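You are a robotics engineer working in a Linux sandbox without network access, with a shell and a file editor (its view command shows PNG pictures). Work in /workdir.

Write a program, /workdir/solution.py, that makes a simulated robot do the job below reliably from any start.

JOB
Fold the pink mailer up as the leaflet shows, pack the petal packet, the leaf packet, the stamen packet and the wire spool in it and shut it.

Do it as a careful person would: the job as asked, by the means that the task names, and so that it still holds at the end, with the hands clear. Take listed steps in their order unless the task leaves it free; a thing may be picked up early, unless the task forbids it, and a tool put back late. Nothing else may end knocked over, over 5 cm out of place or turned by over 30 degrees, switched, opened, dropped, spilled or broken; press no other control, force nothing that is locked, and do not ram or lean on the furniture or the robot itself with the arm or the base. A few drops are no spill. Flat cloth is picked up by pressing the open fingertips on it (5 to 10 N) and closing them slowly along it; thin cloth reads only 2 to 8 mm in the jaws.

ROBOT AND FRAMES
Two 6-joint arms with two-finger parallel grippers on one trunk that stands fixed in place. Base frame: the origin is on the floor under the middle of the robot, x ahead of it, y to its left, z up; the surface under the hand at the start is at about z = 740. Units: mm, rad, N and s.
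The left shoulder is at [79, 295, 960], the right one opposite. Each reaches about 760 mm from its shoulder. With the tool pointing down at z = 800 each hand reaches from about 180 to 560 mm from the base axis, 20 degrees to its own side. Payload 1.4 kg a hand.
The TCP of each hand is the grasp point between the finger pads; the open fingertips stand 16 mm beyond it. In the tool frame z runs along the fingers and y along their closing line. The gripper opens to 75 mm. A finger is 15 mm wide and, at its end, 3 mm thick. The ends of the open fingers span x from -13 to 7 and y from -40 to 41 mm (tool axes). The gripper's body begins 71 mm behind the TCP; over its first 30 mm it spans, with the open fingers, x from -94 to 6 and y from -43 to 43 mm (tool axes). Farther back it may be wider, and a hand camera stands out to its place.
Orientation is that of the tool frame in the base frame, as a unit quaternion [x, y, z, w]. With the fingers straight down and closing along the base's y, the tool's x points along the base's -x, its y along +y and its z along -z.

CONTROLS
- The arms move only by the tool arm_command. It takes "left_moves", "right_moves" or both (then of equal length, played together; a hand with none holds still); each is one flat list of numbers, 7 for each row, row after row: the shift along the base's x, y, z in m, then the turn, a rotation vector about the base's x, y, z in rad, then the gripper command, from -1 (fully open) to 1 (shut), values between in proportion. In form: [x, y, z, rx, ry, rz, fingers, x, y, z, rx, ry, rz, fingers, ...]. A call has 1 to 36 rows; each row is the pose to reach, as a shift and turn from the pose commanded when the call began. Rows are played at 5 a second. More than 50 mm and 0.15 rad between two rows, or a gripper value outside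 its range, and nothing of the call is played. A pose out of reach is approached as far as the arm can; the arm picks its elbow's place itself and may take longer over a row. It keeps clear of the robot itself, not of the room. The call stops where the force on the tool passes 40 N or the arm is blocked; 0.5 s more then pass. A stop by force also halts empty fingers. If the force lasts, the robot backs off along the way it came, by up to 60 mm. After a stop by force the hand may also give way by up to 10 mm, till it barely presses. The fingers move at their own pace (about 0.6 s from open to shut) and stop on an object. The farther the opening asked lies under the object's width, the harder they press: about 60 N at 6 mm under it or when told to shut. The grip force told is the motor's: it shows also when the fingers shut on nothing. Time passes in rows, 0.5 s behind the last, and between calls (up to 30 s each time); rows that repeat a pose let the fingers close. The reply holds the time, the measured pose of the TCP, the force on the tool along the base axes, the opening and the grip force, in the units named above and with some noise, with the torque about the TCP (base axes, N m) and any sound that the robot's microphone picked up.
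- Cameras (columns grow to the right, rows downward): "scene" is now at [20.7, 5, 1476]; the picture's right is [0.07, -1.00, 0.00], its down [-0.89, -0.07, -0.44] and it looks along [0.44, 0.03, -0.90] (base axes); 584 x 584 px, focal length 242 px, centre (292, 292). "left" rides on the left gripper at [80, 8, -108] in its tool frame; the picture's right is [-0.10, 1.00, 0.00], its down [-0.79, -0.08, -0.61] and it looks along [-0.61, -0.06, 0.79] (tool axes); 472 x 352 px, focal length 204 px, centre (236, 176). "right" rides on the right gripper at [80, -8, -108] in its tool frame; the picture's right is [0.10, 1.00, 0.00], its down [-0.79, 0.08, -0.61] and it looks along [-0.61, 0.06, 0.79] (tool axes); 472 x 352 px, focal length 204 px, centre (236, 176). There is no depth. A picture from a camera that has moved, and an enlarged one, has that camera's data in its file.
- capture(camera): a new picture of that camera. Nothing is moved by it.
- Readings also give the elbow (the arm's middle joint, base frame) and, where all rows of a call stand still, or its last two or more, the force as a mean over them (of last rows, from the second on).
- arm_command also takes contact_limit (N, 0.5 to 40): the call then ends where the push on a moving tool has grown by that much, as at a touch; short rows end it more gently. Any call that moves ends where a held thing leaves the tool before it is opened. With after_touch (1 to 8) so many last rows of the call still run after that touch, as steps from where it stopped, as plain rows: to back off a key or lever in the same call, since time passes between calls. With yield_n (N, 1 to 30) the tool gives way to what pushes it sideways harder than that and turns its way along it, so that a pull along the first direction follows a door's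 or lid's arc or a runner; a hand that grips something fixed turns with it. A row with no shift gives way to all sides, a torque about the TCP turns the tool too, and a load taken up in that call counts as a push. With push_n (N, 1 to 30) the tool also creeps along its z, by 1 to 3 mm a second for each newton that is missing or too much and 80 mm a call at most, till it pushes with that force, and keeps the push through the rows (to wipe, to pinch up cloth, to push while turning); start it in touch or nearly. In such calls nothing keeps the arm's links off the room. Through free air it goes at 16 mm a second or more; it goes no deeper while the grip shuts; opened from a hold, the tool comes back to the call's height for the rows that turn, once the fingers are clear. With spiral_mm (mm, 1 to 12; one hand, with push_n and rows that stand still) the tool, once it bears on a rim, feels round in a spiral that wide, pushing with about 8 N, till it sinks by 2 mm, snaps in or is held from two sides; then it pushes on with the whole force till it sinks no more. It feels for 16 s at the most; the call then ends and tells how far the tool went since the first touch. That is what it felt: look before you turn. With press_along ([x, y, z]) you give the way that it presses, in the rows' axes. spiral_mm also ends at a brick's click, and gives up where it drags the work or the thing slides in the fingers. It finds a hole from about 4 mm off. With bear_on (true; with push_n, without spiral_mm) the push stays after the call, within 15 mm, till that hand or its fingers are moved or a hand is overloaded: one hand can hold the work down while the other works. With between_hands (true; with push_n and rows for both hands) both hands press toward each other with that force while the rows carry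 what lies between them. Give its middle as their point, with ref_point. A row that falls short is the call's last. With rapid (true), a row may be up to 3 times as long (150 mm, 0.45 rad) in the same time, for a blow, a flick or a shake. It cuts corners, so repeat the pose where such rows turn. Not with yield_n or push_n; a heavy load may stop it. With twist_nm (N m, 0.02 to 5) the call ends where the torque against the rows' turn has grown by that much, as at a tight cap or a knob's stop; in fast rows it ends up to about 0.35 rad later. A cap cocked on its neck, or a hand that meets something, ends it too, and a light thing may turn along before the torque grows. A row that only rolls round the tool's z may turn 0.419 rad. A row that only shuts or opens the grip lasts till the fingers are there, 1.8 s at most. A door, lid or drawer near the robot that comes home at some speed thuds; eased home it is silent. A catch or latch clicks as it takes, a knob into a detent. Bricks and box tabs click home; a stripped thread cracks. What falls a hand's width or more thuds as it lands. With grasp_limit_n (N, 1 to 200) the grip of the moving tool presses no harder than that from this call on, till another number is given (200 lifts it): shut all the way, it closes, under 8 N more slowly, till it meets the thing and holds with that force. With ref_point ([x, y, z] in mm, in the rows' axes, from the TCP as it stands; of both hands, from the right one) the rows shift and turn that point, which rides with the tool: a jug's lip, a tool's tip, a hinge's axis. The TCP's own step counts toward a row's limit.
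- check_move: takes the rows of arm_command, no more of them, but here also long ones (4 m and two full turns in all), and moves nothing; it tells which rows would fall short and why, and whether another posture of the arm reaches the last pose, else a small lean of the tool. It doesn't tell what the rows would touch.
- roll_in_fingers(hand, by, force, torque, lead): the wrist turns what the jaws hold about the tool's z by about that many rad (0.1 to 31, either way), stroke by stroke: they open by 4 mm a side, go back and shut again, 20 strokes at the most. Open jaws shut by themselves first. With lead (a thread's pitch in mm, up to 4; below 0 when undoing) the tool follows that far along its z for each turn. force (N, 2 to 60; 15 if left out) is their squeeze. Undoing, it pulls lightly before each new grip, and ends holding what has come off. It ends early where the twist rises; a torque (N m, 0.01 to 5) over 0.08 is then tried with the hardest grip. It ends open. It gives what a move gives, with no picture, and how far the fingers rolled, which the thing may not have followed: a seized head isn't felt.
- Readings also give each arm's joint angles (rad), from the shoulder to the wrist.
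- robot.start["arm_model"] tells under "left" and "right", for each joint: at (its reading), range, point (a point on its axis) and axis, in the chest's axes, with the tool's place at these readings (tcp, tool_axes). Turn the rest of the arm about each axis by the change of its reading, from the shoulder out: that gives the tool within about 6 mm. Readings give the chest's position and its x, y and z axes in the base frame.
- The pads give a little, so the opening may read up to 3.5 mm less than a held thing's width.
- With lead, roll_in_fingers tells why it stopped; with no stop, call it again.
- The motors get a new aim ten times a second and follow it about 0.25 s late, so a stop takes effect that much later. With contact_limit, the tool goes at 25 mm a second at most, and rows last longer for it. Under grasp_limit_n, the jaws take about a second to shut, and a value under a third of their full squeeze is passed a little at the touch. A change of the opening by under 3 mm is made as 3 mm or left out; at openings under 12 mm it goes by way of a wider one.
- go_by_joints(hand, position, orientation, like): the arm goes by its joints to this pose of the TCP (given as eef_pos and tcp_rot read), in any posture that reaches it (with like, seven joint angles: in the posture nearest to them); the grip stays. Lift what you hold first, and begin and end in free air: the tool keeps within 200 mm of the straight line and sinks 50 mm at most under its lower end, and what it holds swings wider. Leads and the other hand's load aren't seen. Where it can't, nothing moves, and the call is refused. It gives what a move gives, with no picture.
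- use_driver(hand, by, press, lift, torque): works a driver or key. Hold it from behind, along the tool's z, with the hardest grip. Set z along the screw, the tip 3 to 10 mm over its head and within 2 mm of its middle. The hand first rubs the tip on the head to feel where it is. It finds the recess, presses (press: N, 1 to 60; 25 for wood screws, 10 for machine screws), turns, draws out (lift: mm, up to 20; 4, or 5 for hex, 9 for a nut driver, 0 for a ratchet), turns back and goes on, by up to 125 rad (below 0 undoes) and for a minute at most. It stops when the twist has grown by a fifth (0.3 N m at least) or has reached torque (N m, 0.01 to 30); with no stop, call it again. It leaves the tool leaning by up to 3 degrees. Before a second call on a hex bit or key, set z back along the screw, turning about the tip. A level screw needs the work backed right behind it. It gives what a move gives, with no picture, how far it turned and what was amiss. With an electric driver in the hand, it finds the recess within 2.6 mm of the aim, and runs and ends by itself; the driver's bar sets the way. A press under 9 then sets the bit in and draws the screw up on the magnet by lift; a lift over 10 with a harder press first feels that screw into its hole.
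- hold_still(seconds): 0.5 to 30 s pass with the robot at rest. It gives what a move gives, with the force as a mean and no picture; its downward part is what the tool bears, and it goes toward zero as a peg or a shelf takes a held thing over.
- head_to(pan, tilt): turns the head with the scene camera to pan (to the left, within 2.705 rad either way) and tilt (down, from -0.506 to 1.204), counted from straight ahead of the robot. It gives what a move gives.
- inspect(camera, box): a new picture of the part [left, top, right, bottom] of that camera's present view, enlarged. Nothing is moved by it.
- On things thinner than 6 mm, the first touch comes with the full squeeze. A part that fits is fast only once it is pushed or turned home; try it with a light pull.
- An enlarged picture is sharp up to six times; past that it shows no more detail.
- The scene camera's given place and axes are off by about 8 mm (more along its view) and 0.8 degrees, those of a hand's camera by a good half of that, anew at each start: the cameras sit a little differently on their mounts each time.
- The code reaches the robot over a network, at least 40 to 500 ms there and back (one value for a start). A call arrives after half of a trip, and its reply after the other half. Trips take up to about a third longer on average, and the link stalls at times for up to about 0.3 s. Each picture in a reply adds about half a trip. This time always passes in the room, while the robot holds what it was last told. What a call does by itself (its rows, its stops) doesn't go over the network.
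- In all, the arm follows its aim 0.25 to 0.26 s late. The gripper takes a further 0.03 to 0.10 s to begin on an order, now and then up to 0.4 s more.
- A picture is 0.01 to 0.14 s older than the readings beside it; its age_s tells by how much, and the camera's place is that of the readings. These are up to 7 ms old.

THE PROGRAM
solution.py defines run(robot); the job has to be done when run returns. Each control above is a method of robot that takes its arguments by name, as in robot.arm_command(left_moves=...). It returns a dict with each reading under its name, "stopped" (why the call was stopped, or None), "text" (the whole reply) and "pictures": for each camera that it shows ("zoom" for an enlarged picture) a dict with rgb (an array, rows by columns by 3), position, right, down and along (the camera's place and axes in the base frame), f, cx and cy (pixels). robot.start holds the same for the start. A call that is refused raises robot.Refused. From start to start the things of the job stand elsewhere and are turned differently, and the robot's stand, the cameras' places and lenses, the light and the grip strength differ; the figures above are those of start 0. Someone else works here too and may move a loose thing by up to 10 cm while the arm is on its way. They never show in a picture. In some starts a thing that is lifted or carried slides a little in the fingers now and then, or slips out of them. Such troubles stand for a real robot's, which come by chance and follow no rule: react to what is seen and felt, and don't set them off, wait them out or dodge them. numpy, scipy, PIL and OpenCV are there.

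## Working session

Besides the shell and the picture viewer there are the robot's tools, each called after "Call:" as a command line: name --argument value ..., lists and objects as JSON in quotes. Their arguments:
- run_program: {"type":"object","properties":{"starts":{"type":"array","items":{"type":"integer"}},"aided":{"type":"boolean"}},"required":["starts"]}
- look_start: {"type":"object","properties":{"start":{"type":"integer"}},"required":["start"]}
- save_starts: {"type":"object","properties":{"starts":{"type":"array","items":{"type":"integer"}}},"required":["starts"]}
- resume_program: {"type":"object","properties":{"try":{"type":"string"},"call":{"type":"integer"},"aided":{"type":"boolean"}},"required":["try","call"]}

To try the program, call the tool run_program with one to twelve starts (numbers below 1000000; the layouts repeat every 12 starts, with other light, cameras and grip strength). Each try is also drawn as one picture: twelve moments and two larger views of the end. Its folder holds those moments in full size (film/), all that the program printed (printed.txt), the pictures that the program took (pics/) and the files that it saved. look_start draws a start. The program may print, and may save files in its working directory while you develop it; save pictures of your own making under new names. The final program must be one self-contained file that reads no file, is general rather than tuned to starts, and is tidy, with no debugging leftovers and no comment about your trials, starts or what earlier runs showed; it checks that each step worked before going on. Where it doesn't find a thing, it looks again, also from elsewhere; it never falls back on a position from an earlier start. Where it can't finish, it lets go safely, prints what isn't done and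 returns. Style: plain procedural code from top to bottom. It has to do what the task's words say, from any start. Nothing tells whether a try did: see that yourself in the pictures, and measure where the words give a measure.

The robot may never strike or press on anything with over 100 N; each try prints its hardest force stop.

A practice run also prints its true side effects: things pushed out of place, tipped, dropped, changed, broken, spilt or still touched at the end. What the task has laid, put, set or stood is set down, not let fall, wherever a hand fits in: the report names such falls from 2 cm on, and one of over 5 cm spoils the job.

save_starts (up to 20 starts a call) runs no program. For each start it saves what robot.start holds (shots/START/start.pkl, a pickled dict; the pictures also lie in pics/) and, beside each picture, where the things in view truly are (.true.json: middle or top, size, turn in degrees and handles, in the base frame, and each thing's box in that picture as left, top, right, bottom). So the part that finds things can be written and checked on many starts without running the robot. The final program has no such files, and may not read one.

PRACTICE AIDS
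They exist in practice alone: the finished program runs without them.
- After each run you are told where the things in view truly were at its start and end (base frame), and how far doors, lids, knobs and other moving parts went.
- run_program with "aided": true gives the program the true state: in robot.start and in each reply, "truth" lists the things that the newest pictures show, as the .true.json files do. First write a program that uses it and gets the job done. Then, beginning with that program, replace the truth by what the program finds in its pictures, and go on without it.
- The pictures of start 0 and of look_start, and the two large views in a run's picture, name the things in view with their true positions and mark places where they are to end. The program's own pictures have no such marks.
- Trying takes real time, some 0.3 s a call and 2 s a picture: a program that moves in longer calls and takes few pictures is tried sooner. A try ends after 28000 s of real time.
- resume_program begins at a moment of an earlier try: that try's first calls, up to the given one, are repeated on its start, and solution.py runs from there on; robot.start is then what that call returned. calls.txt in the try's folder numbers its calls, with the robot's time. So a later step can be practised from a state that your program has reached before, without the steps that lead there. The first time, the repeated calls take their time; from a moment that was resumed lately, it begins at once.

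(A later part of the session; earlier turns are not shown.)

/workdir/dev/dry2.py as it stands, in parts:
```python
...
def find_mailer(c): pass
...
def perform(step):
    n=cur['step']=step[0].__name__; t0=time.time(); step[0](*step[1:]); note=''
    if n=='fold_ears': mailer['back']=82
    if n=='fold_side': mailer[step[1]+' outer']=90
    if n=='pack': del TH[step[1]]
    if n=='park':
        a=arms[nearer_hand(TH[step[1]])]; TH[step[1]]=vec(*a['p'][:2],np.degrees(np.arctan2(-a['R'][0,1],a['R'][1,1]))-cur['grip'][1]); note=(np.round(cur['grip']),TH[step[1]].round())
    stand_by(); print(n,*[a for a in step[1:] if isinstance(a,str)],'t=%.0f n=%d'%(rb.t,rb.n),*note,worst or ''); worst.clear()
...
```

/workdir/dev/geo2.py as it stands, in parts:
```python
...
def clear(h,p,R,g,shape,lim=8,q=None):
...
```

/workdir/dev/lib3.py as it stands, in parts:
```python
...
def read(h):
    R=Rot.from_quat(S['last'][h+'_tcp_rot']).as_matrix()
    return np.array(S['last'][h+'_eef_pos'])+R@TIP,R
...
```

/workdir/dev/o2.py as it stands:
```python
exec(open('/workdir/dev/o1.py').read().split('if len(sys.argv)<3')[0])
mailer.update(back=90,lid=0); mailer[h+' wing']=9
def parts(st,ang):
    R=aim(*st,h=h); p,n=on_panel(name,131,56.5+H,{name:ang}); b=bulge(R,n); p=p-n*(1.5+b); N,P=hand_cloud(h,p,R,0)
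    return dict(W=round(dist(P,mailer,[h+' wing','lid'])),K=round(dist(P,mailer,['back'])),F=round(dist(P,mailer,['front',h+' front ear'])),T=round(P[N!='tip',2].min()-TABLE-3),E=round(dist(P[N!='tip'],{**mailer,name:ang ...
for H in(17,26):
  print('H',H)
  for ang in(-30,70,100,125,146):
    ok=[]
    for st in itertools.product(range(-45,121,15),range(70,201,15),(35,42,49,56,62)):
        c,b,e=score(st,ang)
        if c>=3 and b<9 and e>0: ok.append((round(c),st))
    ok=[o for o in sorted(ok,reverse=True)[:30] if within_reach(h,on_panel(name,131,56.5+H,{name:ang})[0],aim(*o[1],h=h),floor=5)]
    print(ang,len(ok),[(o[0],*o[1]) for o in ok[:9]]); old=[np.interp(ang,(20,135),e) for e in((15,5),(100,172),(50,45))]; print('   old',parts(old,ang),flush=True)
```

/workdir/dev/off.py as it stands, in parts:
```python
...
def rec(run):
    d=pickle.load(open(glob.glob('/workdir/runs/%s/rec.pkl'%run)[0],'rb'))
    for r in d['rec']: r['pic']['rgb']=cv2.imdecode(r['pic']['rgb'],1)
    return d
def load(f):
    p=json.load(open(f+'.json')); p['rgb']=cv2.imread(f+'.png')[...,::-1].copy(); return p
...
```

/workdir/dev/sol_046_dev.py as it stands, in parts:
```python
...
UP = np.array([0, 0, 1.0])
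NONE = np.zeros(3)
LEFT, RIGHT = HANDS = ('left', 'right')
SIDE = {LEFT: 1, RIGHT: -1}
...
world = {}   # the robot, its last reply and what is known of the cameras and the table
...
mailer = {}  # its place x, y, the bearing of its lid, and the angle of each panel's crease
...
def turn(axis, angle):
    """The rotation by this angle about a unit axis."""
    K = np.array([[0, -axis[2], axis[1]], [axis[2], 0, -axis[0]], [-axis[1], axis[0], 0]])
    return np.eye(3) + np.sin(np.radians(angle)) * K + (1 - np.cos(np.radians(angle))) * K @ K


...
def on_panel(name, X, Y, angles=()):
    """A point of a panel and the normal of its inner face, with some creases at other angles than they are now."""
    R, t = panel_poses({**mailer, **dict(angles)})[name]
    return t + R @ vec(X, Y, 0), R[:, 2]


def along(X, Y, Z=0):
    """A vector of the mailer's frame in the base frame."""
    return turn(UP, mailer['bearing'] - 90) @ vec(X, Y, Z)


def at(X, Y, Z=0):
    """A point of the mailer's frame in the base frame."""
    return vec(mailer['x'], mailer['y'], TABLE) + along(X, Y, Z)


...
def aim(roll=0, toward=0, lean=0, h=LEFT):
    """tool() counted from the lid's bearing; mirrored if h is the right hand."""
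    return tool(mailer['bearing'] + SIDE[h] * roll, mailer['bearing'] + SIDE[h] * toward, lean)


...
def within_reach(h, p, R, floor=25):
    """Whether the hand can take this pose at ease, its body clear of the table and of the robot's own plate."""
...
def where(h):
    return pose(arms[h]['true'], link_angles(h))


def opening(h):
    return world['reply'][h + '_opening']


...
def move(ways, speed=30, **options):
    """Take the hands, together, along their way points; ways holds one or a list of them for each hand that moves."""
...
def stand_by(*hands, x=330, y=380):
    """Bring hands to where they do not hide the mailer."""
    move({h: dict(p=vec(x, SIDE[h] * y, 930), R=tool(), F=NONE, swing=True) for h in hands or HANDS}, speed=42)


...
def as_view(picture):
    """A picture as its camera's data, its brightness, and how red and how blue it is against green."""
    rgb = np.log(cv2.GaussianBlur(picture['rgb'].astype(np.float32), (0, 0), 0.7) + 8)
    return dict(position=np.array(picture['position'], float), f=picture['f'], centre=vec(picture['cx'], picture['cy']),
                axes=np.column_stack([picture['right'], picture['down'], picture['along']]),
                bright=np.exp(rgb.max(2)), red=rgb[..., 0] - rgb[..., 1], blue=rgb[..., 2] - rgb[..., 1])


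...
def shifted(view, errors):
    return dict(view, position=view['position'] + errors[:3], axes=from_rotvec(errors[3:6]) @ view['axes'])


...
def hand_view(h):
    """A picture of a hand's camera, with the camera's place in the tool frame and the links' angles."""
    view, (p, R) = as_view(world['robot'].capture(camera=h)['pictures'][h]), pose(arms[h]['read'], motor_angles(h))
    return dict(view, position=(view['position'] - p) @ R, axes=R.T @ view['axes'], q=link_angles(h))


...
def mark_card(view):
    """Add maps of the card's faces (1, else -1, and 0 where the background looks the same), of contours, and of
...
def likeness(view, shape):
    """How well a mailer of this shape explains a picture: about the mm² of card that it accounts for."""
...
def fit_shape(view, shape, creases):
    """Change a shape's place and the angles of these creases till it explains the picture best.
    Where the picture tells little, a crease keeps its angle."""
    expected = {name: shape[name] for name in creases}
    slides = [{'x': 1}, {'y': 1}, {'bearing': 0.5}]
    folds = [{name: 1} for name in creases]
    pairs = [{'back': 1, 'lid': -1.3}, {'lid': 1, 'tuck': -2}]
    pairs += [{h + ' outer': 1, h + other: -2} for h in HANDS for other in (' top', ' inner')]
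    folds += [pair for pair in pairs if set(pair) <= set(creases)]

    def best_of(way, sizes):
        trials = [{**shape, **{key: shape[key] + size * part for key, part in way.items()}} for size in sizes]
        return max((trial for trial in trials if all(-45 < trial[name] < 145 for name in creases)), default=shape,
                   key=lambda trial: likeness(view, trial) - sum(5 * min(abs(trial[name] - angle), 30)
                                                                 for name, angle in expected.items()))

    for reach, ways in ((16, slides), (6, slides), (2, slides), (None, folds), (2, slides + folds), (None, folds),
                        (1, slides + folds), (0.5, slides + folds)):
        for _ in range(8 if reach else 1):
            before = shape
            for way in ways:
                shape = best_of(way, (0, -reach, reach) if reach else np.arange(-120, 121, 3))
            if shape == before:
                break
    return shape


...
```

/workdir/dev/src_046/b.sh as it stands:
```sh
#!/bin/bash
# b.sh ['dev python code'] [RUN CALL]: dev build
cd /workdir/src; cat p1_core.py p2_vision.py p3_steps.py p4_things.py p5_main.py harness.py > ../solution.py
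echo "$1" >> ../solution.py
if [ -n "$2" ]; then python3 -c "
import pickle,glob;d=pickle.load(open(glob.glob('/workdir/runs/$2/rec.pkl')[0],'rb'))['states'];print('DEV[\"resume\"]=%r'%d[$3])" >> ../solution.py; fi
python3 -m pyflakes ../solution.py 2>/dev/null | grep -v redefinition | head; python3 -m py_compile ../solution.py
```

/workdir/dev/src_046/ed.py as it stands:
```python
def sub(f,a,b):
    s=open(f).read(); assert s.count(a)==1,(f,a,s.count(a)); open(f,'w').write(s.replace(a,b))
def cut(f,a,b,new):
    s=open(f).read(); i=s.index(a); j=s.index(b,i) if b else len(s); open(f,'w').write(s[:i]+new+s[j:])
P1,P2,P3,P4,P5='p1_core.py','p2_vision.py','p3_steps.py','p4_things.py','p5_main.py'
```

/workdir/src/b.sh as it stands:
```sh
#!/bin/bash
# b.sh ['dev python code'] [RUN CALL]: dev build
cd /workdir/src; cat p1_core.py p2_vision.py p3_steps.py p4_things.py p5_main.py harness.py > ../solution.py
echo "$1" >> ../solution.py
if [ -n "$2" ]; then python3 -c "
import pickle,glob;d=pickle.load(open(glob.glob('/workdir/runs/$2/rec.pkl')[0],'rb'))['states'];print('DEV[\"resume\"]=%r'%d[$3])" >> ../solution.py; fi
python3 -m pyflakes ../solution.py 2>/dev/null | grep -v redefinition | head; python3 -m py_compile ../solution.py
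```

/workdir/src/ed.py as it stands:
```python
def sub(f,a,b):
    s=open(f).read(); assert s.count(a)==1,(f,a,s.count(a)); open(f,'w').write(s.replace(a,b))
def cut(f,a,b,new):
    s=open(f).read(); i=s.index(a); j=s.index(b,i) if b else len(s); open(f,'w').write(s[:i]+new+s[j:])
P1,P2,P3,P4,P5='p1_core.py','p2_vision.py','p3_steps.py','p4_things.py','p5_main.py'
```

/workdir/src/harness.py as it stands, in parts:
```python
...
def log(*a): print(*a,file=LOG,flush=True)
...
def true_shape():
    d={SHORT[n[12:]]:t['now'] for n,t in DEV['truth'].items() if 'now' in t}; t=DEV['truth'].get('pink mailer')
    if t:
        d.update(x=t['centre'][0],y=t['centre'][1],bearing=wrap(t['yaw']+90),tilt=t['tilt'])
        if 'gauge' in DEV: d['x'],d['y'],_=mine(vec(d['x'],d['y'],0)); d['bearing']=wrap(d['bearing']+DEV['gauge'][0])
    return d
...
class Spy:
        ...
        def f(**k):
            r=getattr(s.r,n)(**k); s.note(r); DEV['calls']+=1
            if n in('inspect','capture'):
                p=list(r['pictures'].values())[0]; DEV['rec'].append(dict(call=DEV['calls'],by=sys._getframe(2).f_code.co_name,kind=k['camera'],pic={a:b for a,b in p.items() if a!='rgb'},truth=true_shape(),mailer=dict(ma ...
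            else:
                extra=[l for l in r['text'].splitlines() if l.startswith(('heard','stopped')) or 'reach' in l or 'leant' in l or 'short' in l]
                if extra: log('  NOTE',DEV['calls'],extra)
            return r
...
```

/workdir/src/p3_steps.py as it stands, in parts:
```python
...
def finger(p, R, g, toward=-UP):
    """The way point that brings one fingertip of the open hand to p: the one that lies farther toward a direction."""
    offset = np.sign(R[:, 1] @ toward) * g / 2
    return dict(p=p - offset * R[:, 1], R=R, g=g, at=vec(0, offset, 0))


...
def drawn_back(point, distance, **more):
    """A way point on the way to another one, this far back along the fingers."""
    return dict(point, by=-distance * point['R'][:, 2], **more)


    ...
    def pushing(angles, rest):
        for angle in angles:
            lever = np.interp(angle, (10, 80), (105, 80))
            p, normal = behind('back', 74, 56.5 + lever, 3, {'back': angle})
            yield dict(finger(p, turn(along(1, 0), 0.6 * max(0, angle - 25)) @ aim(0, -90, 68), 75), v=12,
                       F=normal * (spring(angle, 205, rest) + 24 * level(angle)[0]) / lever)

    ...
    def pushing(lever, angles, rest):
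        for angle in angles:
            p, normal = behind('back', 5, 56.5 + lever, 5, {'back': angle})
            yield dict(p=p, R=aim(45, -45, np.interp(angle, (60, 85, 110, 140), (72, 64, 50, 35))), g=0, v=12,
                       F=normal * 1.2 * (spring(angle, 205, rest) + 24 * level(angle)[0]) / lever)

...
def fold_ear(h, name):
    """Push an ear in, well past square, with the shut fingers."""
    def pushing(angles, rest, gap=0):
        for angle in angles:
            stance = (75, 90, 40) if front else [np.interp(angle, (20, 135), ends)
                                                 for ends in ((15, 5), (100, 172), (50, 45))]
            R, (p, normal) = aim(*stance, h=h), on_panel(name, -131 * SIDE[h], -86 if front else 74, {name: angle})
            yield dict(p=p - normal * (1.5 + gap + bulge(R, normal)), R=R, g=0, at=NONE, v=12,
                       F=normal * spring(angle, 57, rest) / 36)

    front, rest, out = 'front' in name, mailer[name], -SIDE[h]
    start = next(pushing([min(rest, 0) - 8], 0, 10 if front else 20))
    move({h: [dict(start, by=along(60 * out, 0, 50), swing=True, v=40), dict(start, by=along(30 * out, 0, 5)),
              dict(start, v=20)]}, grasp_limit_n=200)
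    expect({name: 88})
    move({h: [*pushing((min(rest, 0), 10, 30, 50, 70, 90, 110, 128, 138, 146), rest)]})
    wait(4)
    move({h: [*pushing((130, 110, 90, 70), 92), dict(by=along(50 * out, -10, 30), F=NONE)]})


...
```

```bash
cd /workdir; cat > dev/o3.py <<'E'
exec(open('/workdir/dev/o2.py').read().split('for H in')[0])
H=21; KN=(0,40,70,100,125,146); X0=np.array([(15,88,46),(30,110,48),(42,132,52),(15,147,57),(2,168,50),(0,178,49)],float)
AN=(0,20,40,55,70,85,100,112,125,138,146)
def st(X,a): return [np.interp(a,KN,X[:,i]) for i in range(3)]
def val(X,a):
    mailer.update(back=93 if a<60 else 90,lid=0); mailer[h+' wing']=10; d=parts(st(X,a),a)
    return min(d['W'],d['F']+2,d['T']+4,4*d['E']+(6 if a<140 else 18),40-3*d['b'])
rng=np.random.default_rng(0); V=[val(X0,a) for a in AN]; cost=lambda V,X:np.sum(np.exp(-np.array(V)/4))+1e-5*np.sum(np.diff(X,axis=0)**2)
for it in range(900):
    i=rng.integers(6); X=X0.copy(); X[i]+=np.round(rng.normal(0,(5,4,2))); 
    if X[0,1]<86: continue
    W=[val(X,a) if (KN[max(i-1,0)]<=a<=KN[min(i+1,5)]) else v for a,v in zip(AN,V)]
    if cost(W,X)<cost(V,X0) and within_reach(h,on_panel(name,131,56.5+H,{name:KN[i]})[0],aim(*X[i],h=h),floor=5): X0,V=X,W
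print(X0.T,V)
for a in AN: val(X0,a); print(a,parts(st(X0,a),a),within_reach(h,on_panel(name,131,56.5+H,{name:a})[0],aim(*st(X0,a),h=h),floor=5))
E
time python3 dev/o3.py | tr -d "'"
```

```text
[[  9.  24.  43.  13.   2.   1.]
 [ 87. 115. 134. 145. 164. 183.]
 [ 51.  54.  56.  57.  50.  50.]] [14, 18, 20, 21, 21, 19, 13, 11, 14, 15, 18]
0 {W: 43, K: 34, F: 99, T: 11, E: 2, b: 6} True
20 {W: 18, K: 35, F: 66, T: 15, E: 3, b: 6} True
40 {W: 20, K: 35, F: 47, T: 19, E: 4, b: 6} True
55 {W: 23, K: 34, F: 36, T: 17, E: 6, b: 6} True
70 {W: 30, K: 55, F: 27, T: 17, E: 7, b: 6} True
85 {W: 19, K: 69, F: 18, T: 16, E: 8, b: 6} True
100 {W: 13, K: 82, F: 12, T: 10, E: 10, b: 4} True
112 {W: 14, K: 83, F: 9, T: 8, E: 10, b: 2} True
125 {W: 14, K: 80, F: 12, T: 13, E: 6, b: 4} True
138 {W: 16, K: 81, F: 13, T: 13, E: 3, b: 4} True
146 {W: 18, K: 20, F: 16, T: 14, E: 0, b: 4} True
real	0m14.831s
user	0m15.003s
sys	0m0.028s
```

```bash
cd /workdir/src; python3 - <<'E'
from ed import *
cut(P3,"            stance = (75, 90, 40) if front","            yield dict(p=p - normal * (1.5 + gap",'''            stance = (75, 90, 40) if front else [np.interp(angle, (0, 40, 70, 100, 125, 146), column) for column in (
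                (9, 24, 43, 14, 2, 1), (88, 115, 134, 145, 165, 182), (50, 54, 55, 55, 50, 50))]
            R, (p, normal) = aim(*stance, h=h), on_panel(name, -131 * SIDE[h], -86 if front else 78.5, {name: angle})
''')
sub(P3,"(min(rest, 0), 10, 30, 50, 70, 90, 110, 128, 138, 146)","(min(rest, 0), 10, 30, 50, 70, 85, 100, 115, 128, 138, 146)")
sub(P3,"pushing((130, 110, 90, 70), 92)","pushing((130, 115, 100, 85, 70), 92)")
sub(P2,"""    expected = {name: shape[name] for name in creases}
""","""    expected = {name: shape[name] for name in creases}
    most = {name: 115 if 'inner' in name else 93 if name == 'lid' else 102 for name in creases}
""")
sub(P2,"""        return max((trial for trial in trials if all(-45 < trial[name] < 145 for name in creases)), default=shape,
                   key=lambda trial: likeness(view, trial) - sum(5 * min(abs(trial[name] - angle), 30)
                                                                 for name, angle in expected.items()))
""","""        return max((trial for trial in trials if all(-45 < trial[name] < most[name] for name in creases)),
                   default=shape, key=lambda trial: likeness(view, trial) - sum(
                       5 * min(abs(trial[name] - angle), 30) for name, angle in expected.items()))
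""")
E
cd ..; sed -i "s/    if n=='fold_ears': mailer\['back'\]=82/    if n=='fold_ears': mailer['back']=86/" dev/dry2.py; python3 dev/dry2.py 6 fold_ears fold_ear 2>&1 | grep fold_ears | python3 -c "
import sys,re
for l in sys.stdin: print(re.sub(r\"'[^']*ear/(tip|fing)': -?\d+,? ?\",'',l)[:700])"; cat dev/off.py | head -40; ls runs/046_start9/pics | tail -4
```

```text
fold_ears right t=346 n=101 {'l UNREACH take_panel:2': (8, 0, 0), 'fold_ear:15 r right wing/body': -4, 'fold_ear:15 r right wing/fing': 1, 'fold_ear:15 hands': (25, -5, -38, 93), 'fold_ear:17 r right wing/fing': 1, 'fold_ear:17 r right wing/body': -4, }

fold_ears left t=402 n=115 {'fold_ear:15 hands': (26, 29, -32, 84), }

import pickle,sys,time,glob,json
for f in ('p1_core','p2_vision'): exec(open('/workdir/src/%s.py'%f).read())
np.set_printoptions(precision=1,suppress=True,linewidth=220)
def rec(run):
    d=pickle.load(open(glob.glob('/workdir/runs/%s/rec.pkl'%run)[0],'rb'))
    for r in d['rec']: r['pic']['rgb']=cv2.imdecode(r['pic']['rgb'],1)
    return d
def load(f):
    p=json.load(open(f+'.json')); p['rgb']=cv2.imread(f+'.png')[...,::-1].copy(); return p
def true0(s): 
    t=json.load(open('/workdir/shots/%d/pics/000_scene.true.json'%s)); return {x['name']:x for x in (t if isinstance(t,list) else t.get('things',t))}
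507_zoom.json
507_zoom.png
509_zoom.json
509_zoom.png
```

```bash
cd /workdir; cat >> dev/off.py <<'E'
import base64,zlib
def looks(run):
    """yield (call, truth, mailer before, picture) for each mailer_view; sets world from the saved state"""
    d=pickle.load(open('/workdir/runs/%s/rec.pkl'%run,'rb')); files=sorted(glob.glob('/workdir/runs/%s/pics/*.json'%run),key=lambda f:int(f.split('/')[-1].split('_')[0]))
    metas=[(f,json.load(open(f))) for f in files]; out=[]; j=0
    for r in d['rec']:
        while not(abs(metas[j][1]['f']-r['pic']['f'])<.01 and abs(metas[j][1]['cx']-r['pic']['cx'])<.01 and np.allclose(metas[j][1]['position'],r['pic']['position'],atol=.2)): j+=1
        r['file']=metas[j][0][:-5]; j+=1
        if r['call'] in d['states']: r['state']=d['states'][r['call']]; out.append(r)
    return out
def enter(r):
    s=pickle.loads(zlib.decompress(base64.b85decode(r['state']))); world.update(s['world']); mailer.clear(); mailer.update(r['mailer'])
    for k in('pink','pale','table'): world['first view'][k]=np.float32(world['first view'][k])
    return mark_card(shifted(as_view(load(r['file'])),world['scene errors']))
E
cat > dev/v5.py <<'E'
exec(open('/workdir/dev/off.py').read())
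ims=[]
for run in('046_start9','046_start7'):
    L=looks(run)
    for r in L[-2:]:
        v=enter(r); s=fit_shape(v,dict(mailer),['lid','tuck','left wing','right wing']); print({k:(round(s[k]),round(r['truth'][k])) for k in('x','y','lid','tuck','left wing','right wing')})
        ims.append(cv2.resize(cv2.imread(r['file']+'.png'),(400,330)))
    base=likeness(v,s); print([(l,t,round(likeness(v,{**s,'lid':l,'tuck':t})-base)) for l,t in((92,90),(88,90),(84,90),(80,90),(70,90),(90,70),(80,70),(70,70))])
cv2.imwrite('/workdir/v.png',np.hstack(ims))
E
python3 dev/v5.py
```

```text
{'x': (535, 535), 'y': (2, 2), 'lid': (45, 41), 'tuck': (54, 64), 'left wing': (88, 88), 'right wing': (89, 88)}
{'x': (535, 536), 'y': (0, 1), 'lid': (92, 91), 'tuck': (84, 88), 'left wing': (82, 89), 'right wing': (84, 89)}
[(92, 90, -206), (88, 90, -379), (84, 90, -388), (80, 90, -412), (70, 90, -1407), (90, 70, -1471), (80, 70, -1560), (70, 70, -1401)]
{'x': (534, 534), 'y': (4, 5), 'lid': (50, 47), 'tuck': (58, 60), 'left wing': (88, 88), 'right wing': (90, 88)}
{'x': (534, 534), 'y': (4, 5), 'lid': (90, 91), 'tuck': (84, 88), 'left wing': (88, 89), 'right wing': (90, 89)}
[(92, 90, -193), (88, 90, -317), (84, 90, -363), (80, 90, -365), (70, 90, -1196), (90, 70, -1388), (80, 70, -1417), (70, 70, -1178)]
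```

View /workdir/v.png

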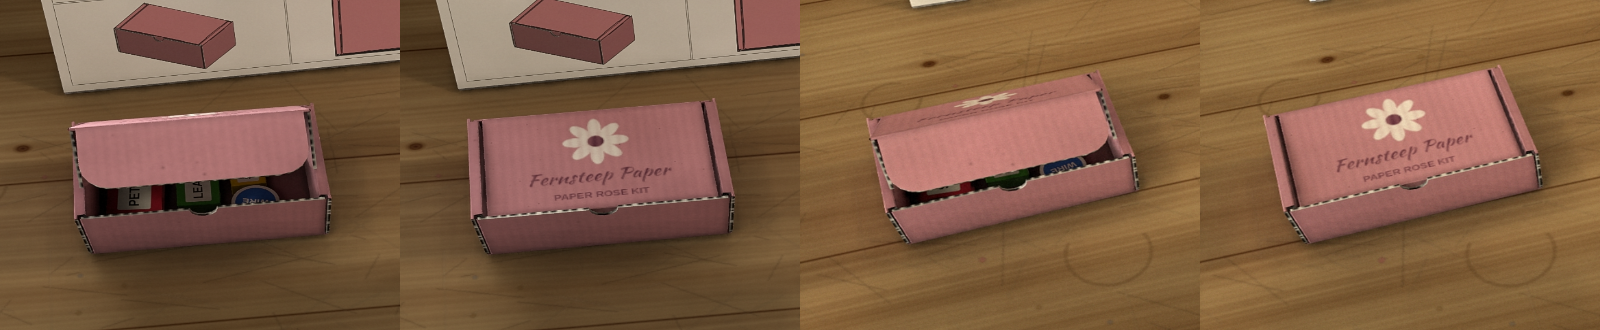

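```bash
cd /workdir; cat > dev/x2.py <<'E'
_raise_front=raise_front
def raise_front():
    if world['tries'][('raise_front',)]>1 or DEV.get('done'): return _raise_front()
    DEV['done']=1
    def F(): return '%.0f/g%.0f/%.0fN'%(true_shape()['front'],opening(RIGHT),world['reply']['right_finger_force'])
    trials=[('A',0.2,2.3,16,(65,62,62,59)),('B',-.2,4,16,(65,62,62,59)),('C',0.2,2.3,16,(62,59,59,56)),('E',0.2,2.3,22,(64,61,61,58)),('G',0.2,2.3,16,(65,0,0,0))]
    k=int(world['reply']['time_s']*10)%len(trials)
    for name,share,pre,P,gs in trials[k:]+trials[:k]:
        def rolled(angle, g):
            R = turn(along(-1, 0), angle - pre) @ aim(90)
            return dict(finger(at(80, -50, 3), R, g, along(0, 1)), n=1)
        start=rolled(0,75)
        move({RIGHT:[drawn_back(start,70,swing=True,n=0,F=NONE),drawn_back(start,4,v=20,n=0)]})
        move({RIGHT:[dict(start,at=share*start['at'],n=2),dict(F=-P*UP,n=5),dict(rolled(0,70),at=share*start['at'],g=gs[0],n=4)]},grasp_limit_n=200)
        a=F()
        if name=='G': move({RIGHT:[dict(rolled(angle,66),g=g) for angle,g in ((1,62),(3,62),(6,62),(11,59),(16,59))]})
        else: move({RIGHT:[dict(rolled(angle,66),g=g) for angle,g in zip((6,12,16),gs[1:])]})
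        b=F(); R=where(RIGHT)[1]; b+=' roll%.0f'%np.degrees(np.arcsin(abs(R[2,1]))); hand_view(RIGHT)
        move({RIGHT:[dict(by=along(0,-7,2),g=75,F=NONE,n=4),dict(by=along(0,15,50))]})
        log('TRIAL',name,a,b,'rest %.0f'%true_shape()['front'])
        stand_by(); find_mailer([])
DEV['stop']=lambda s: s[0] is pack
E
src/b.sh "$(cat dev/x2.py)"
```

```text
(no output)
```

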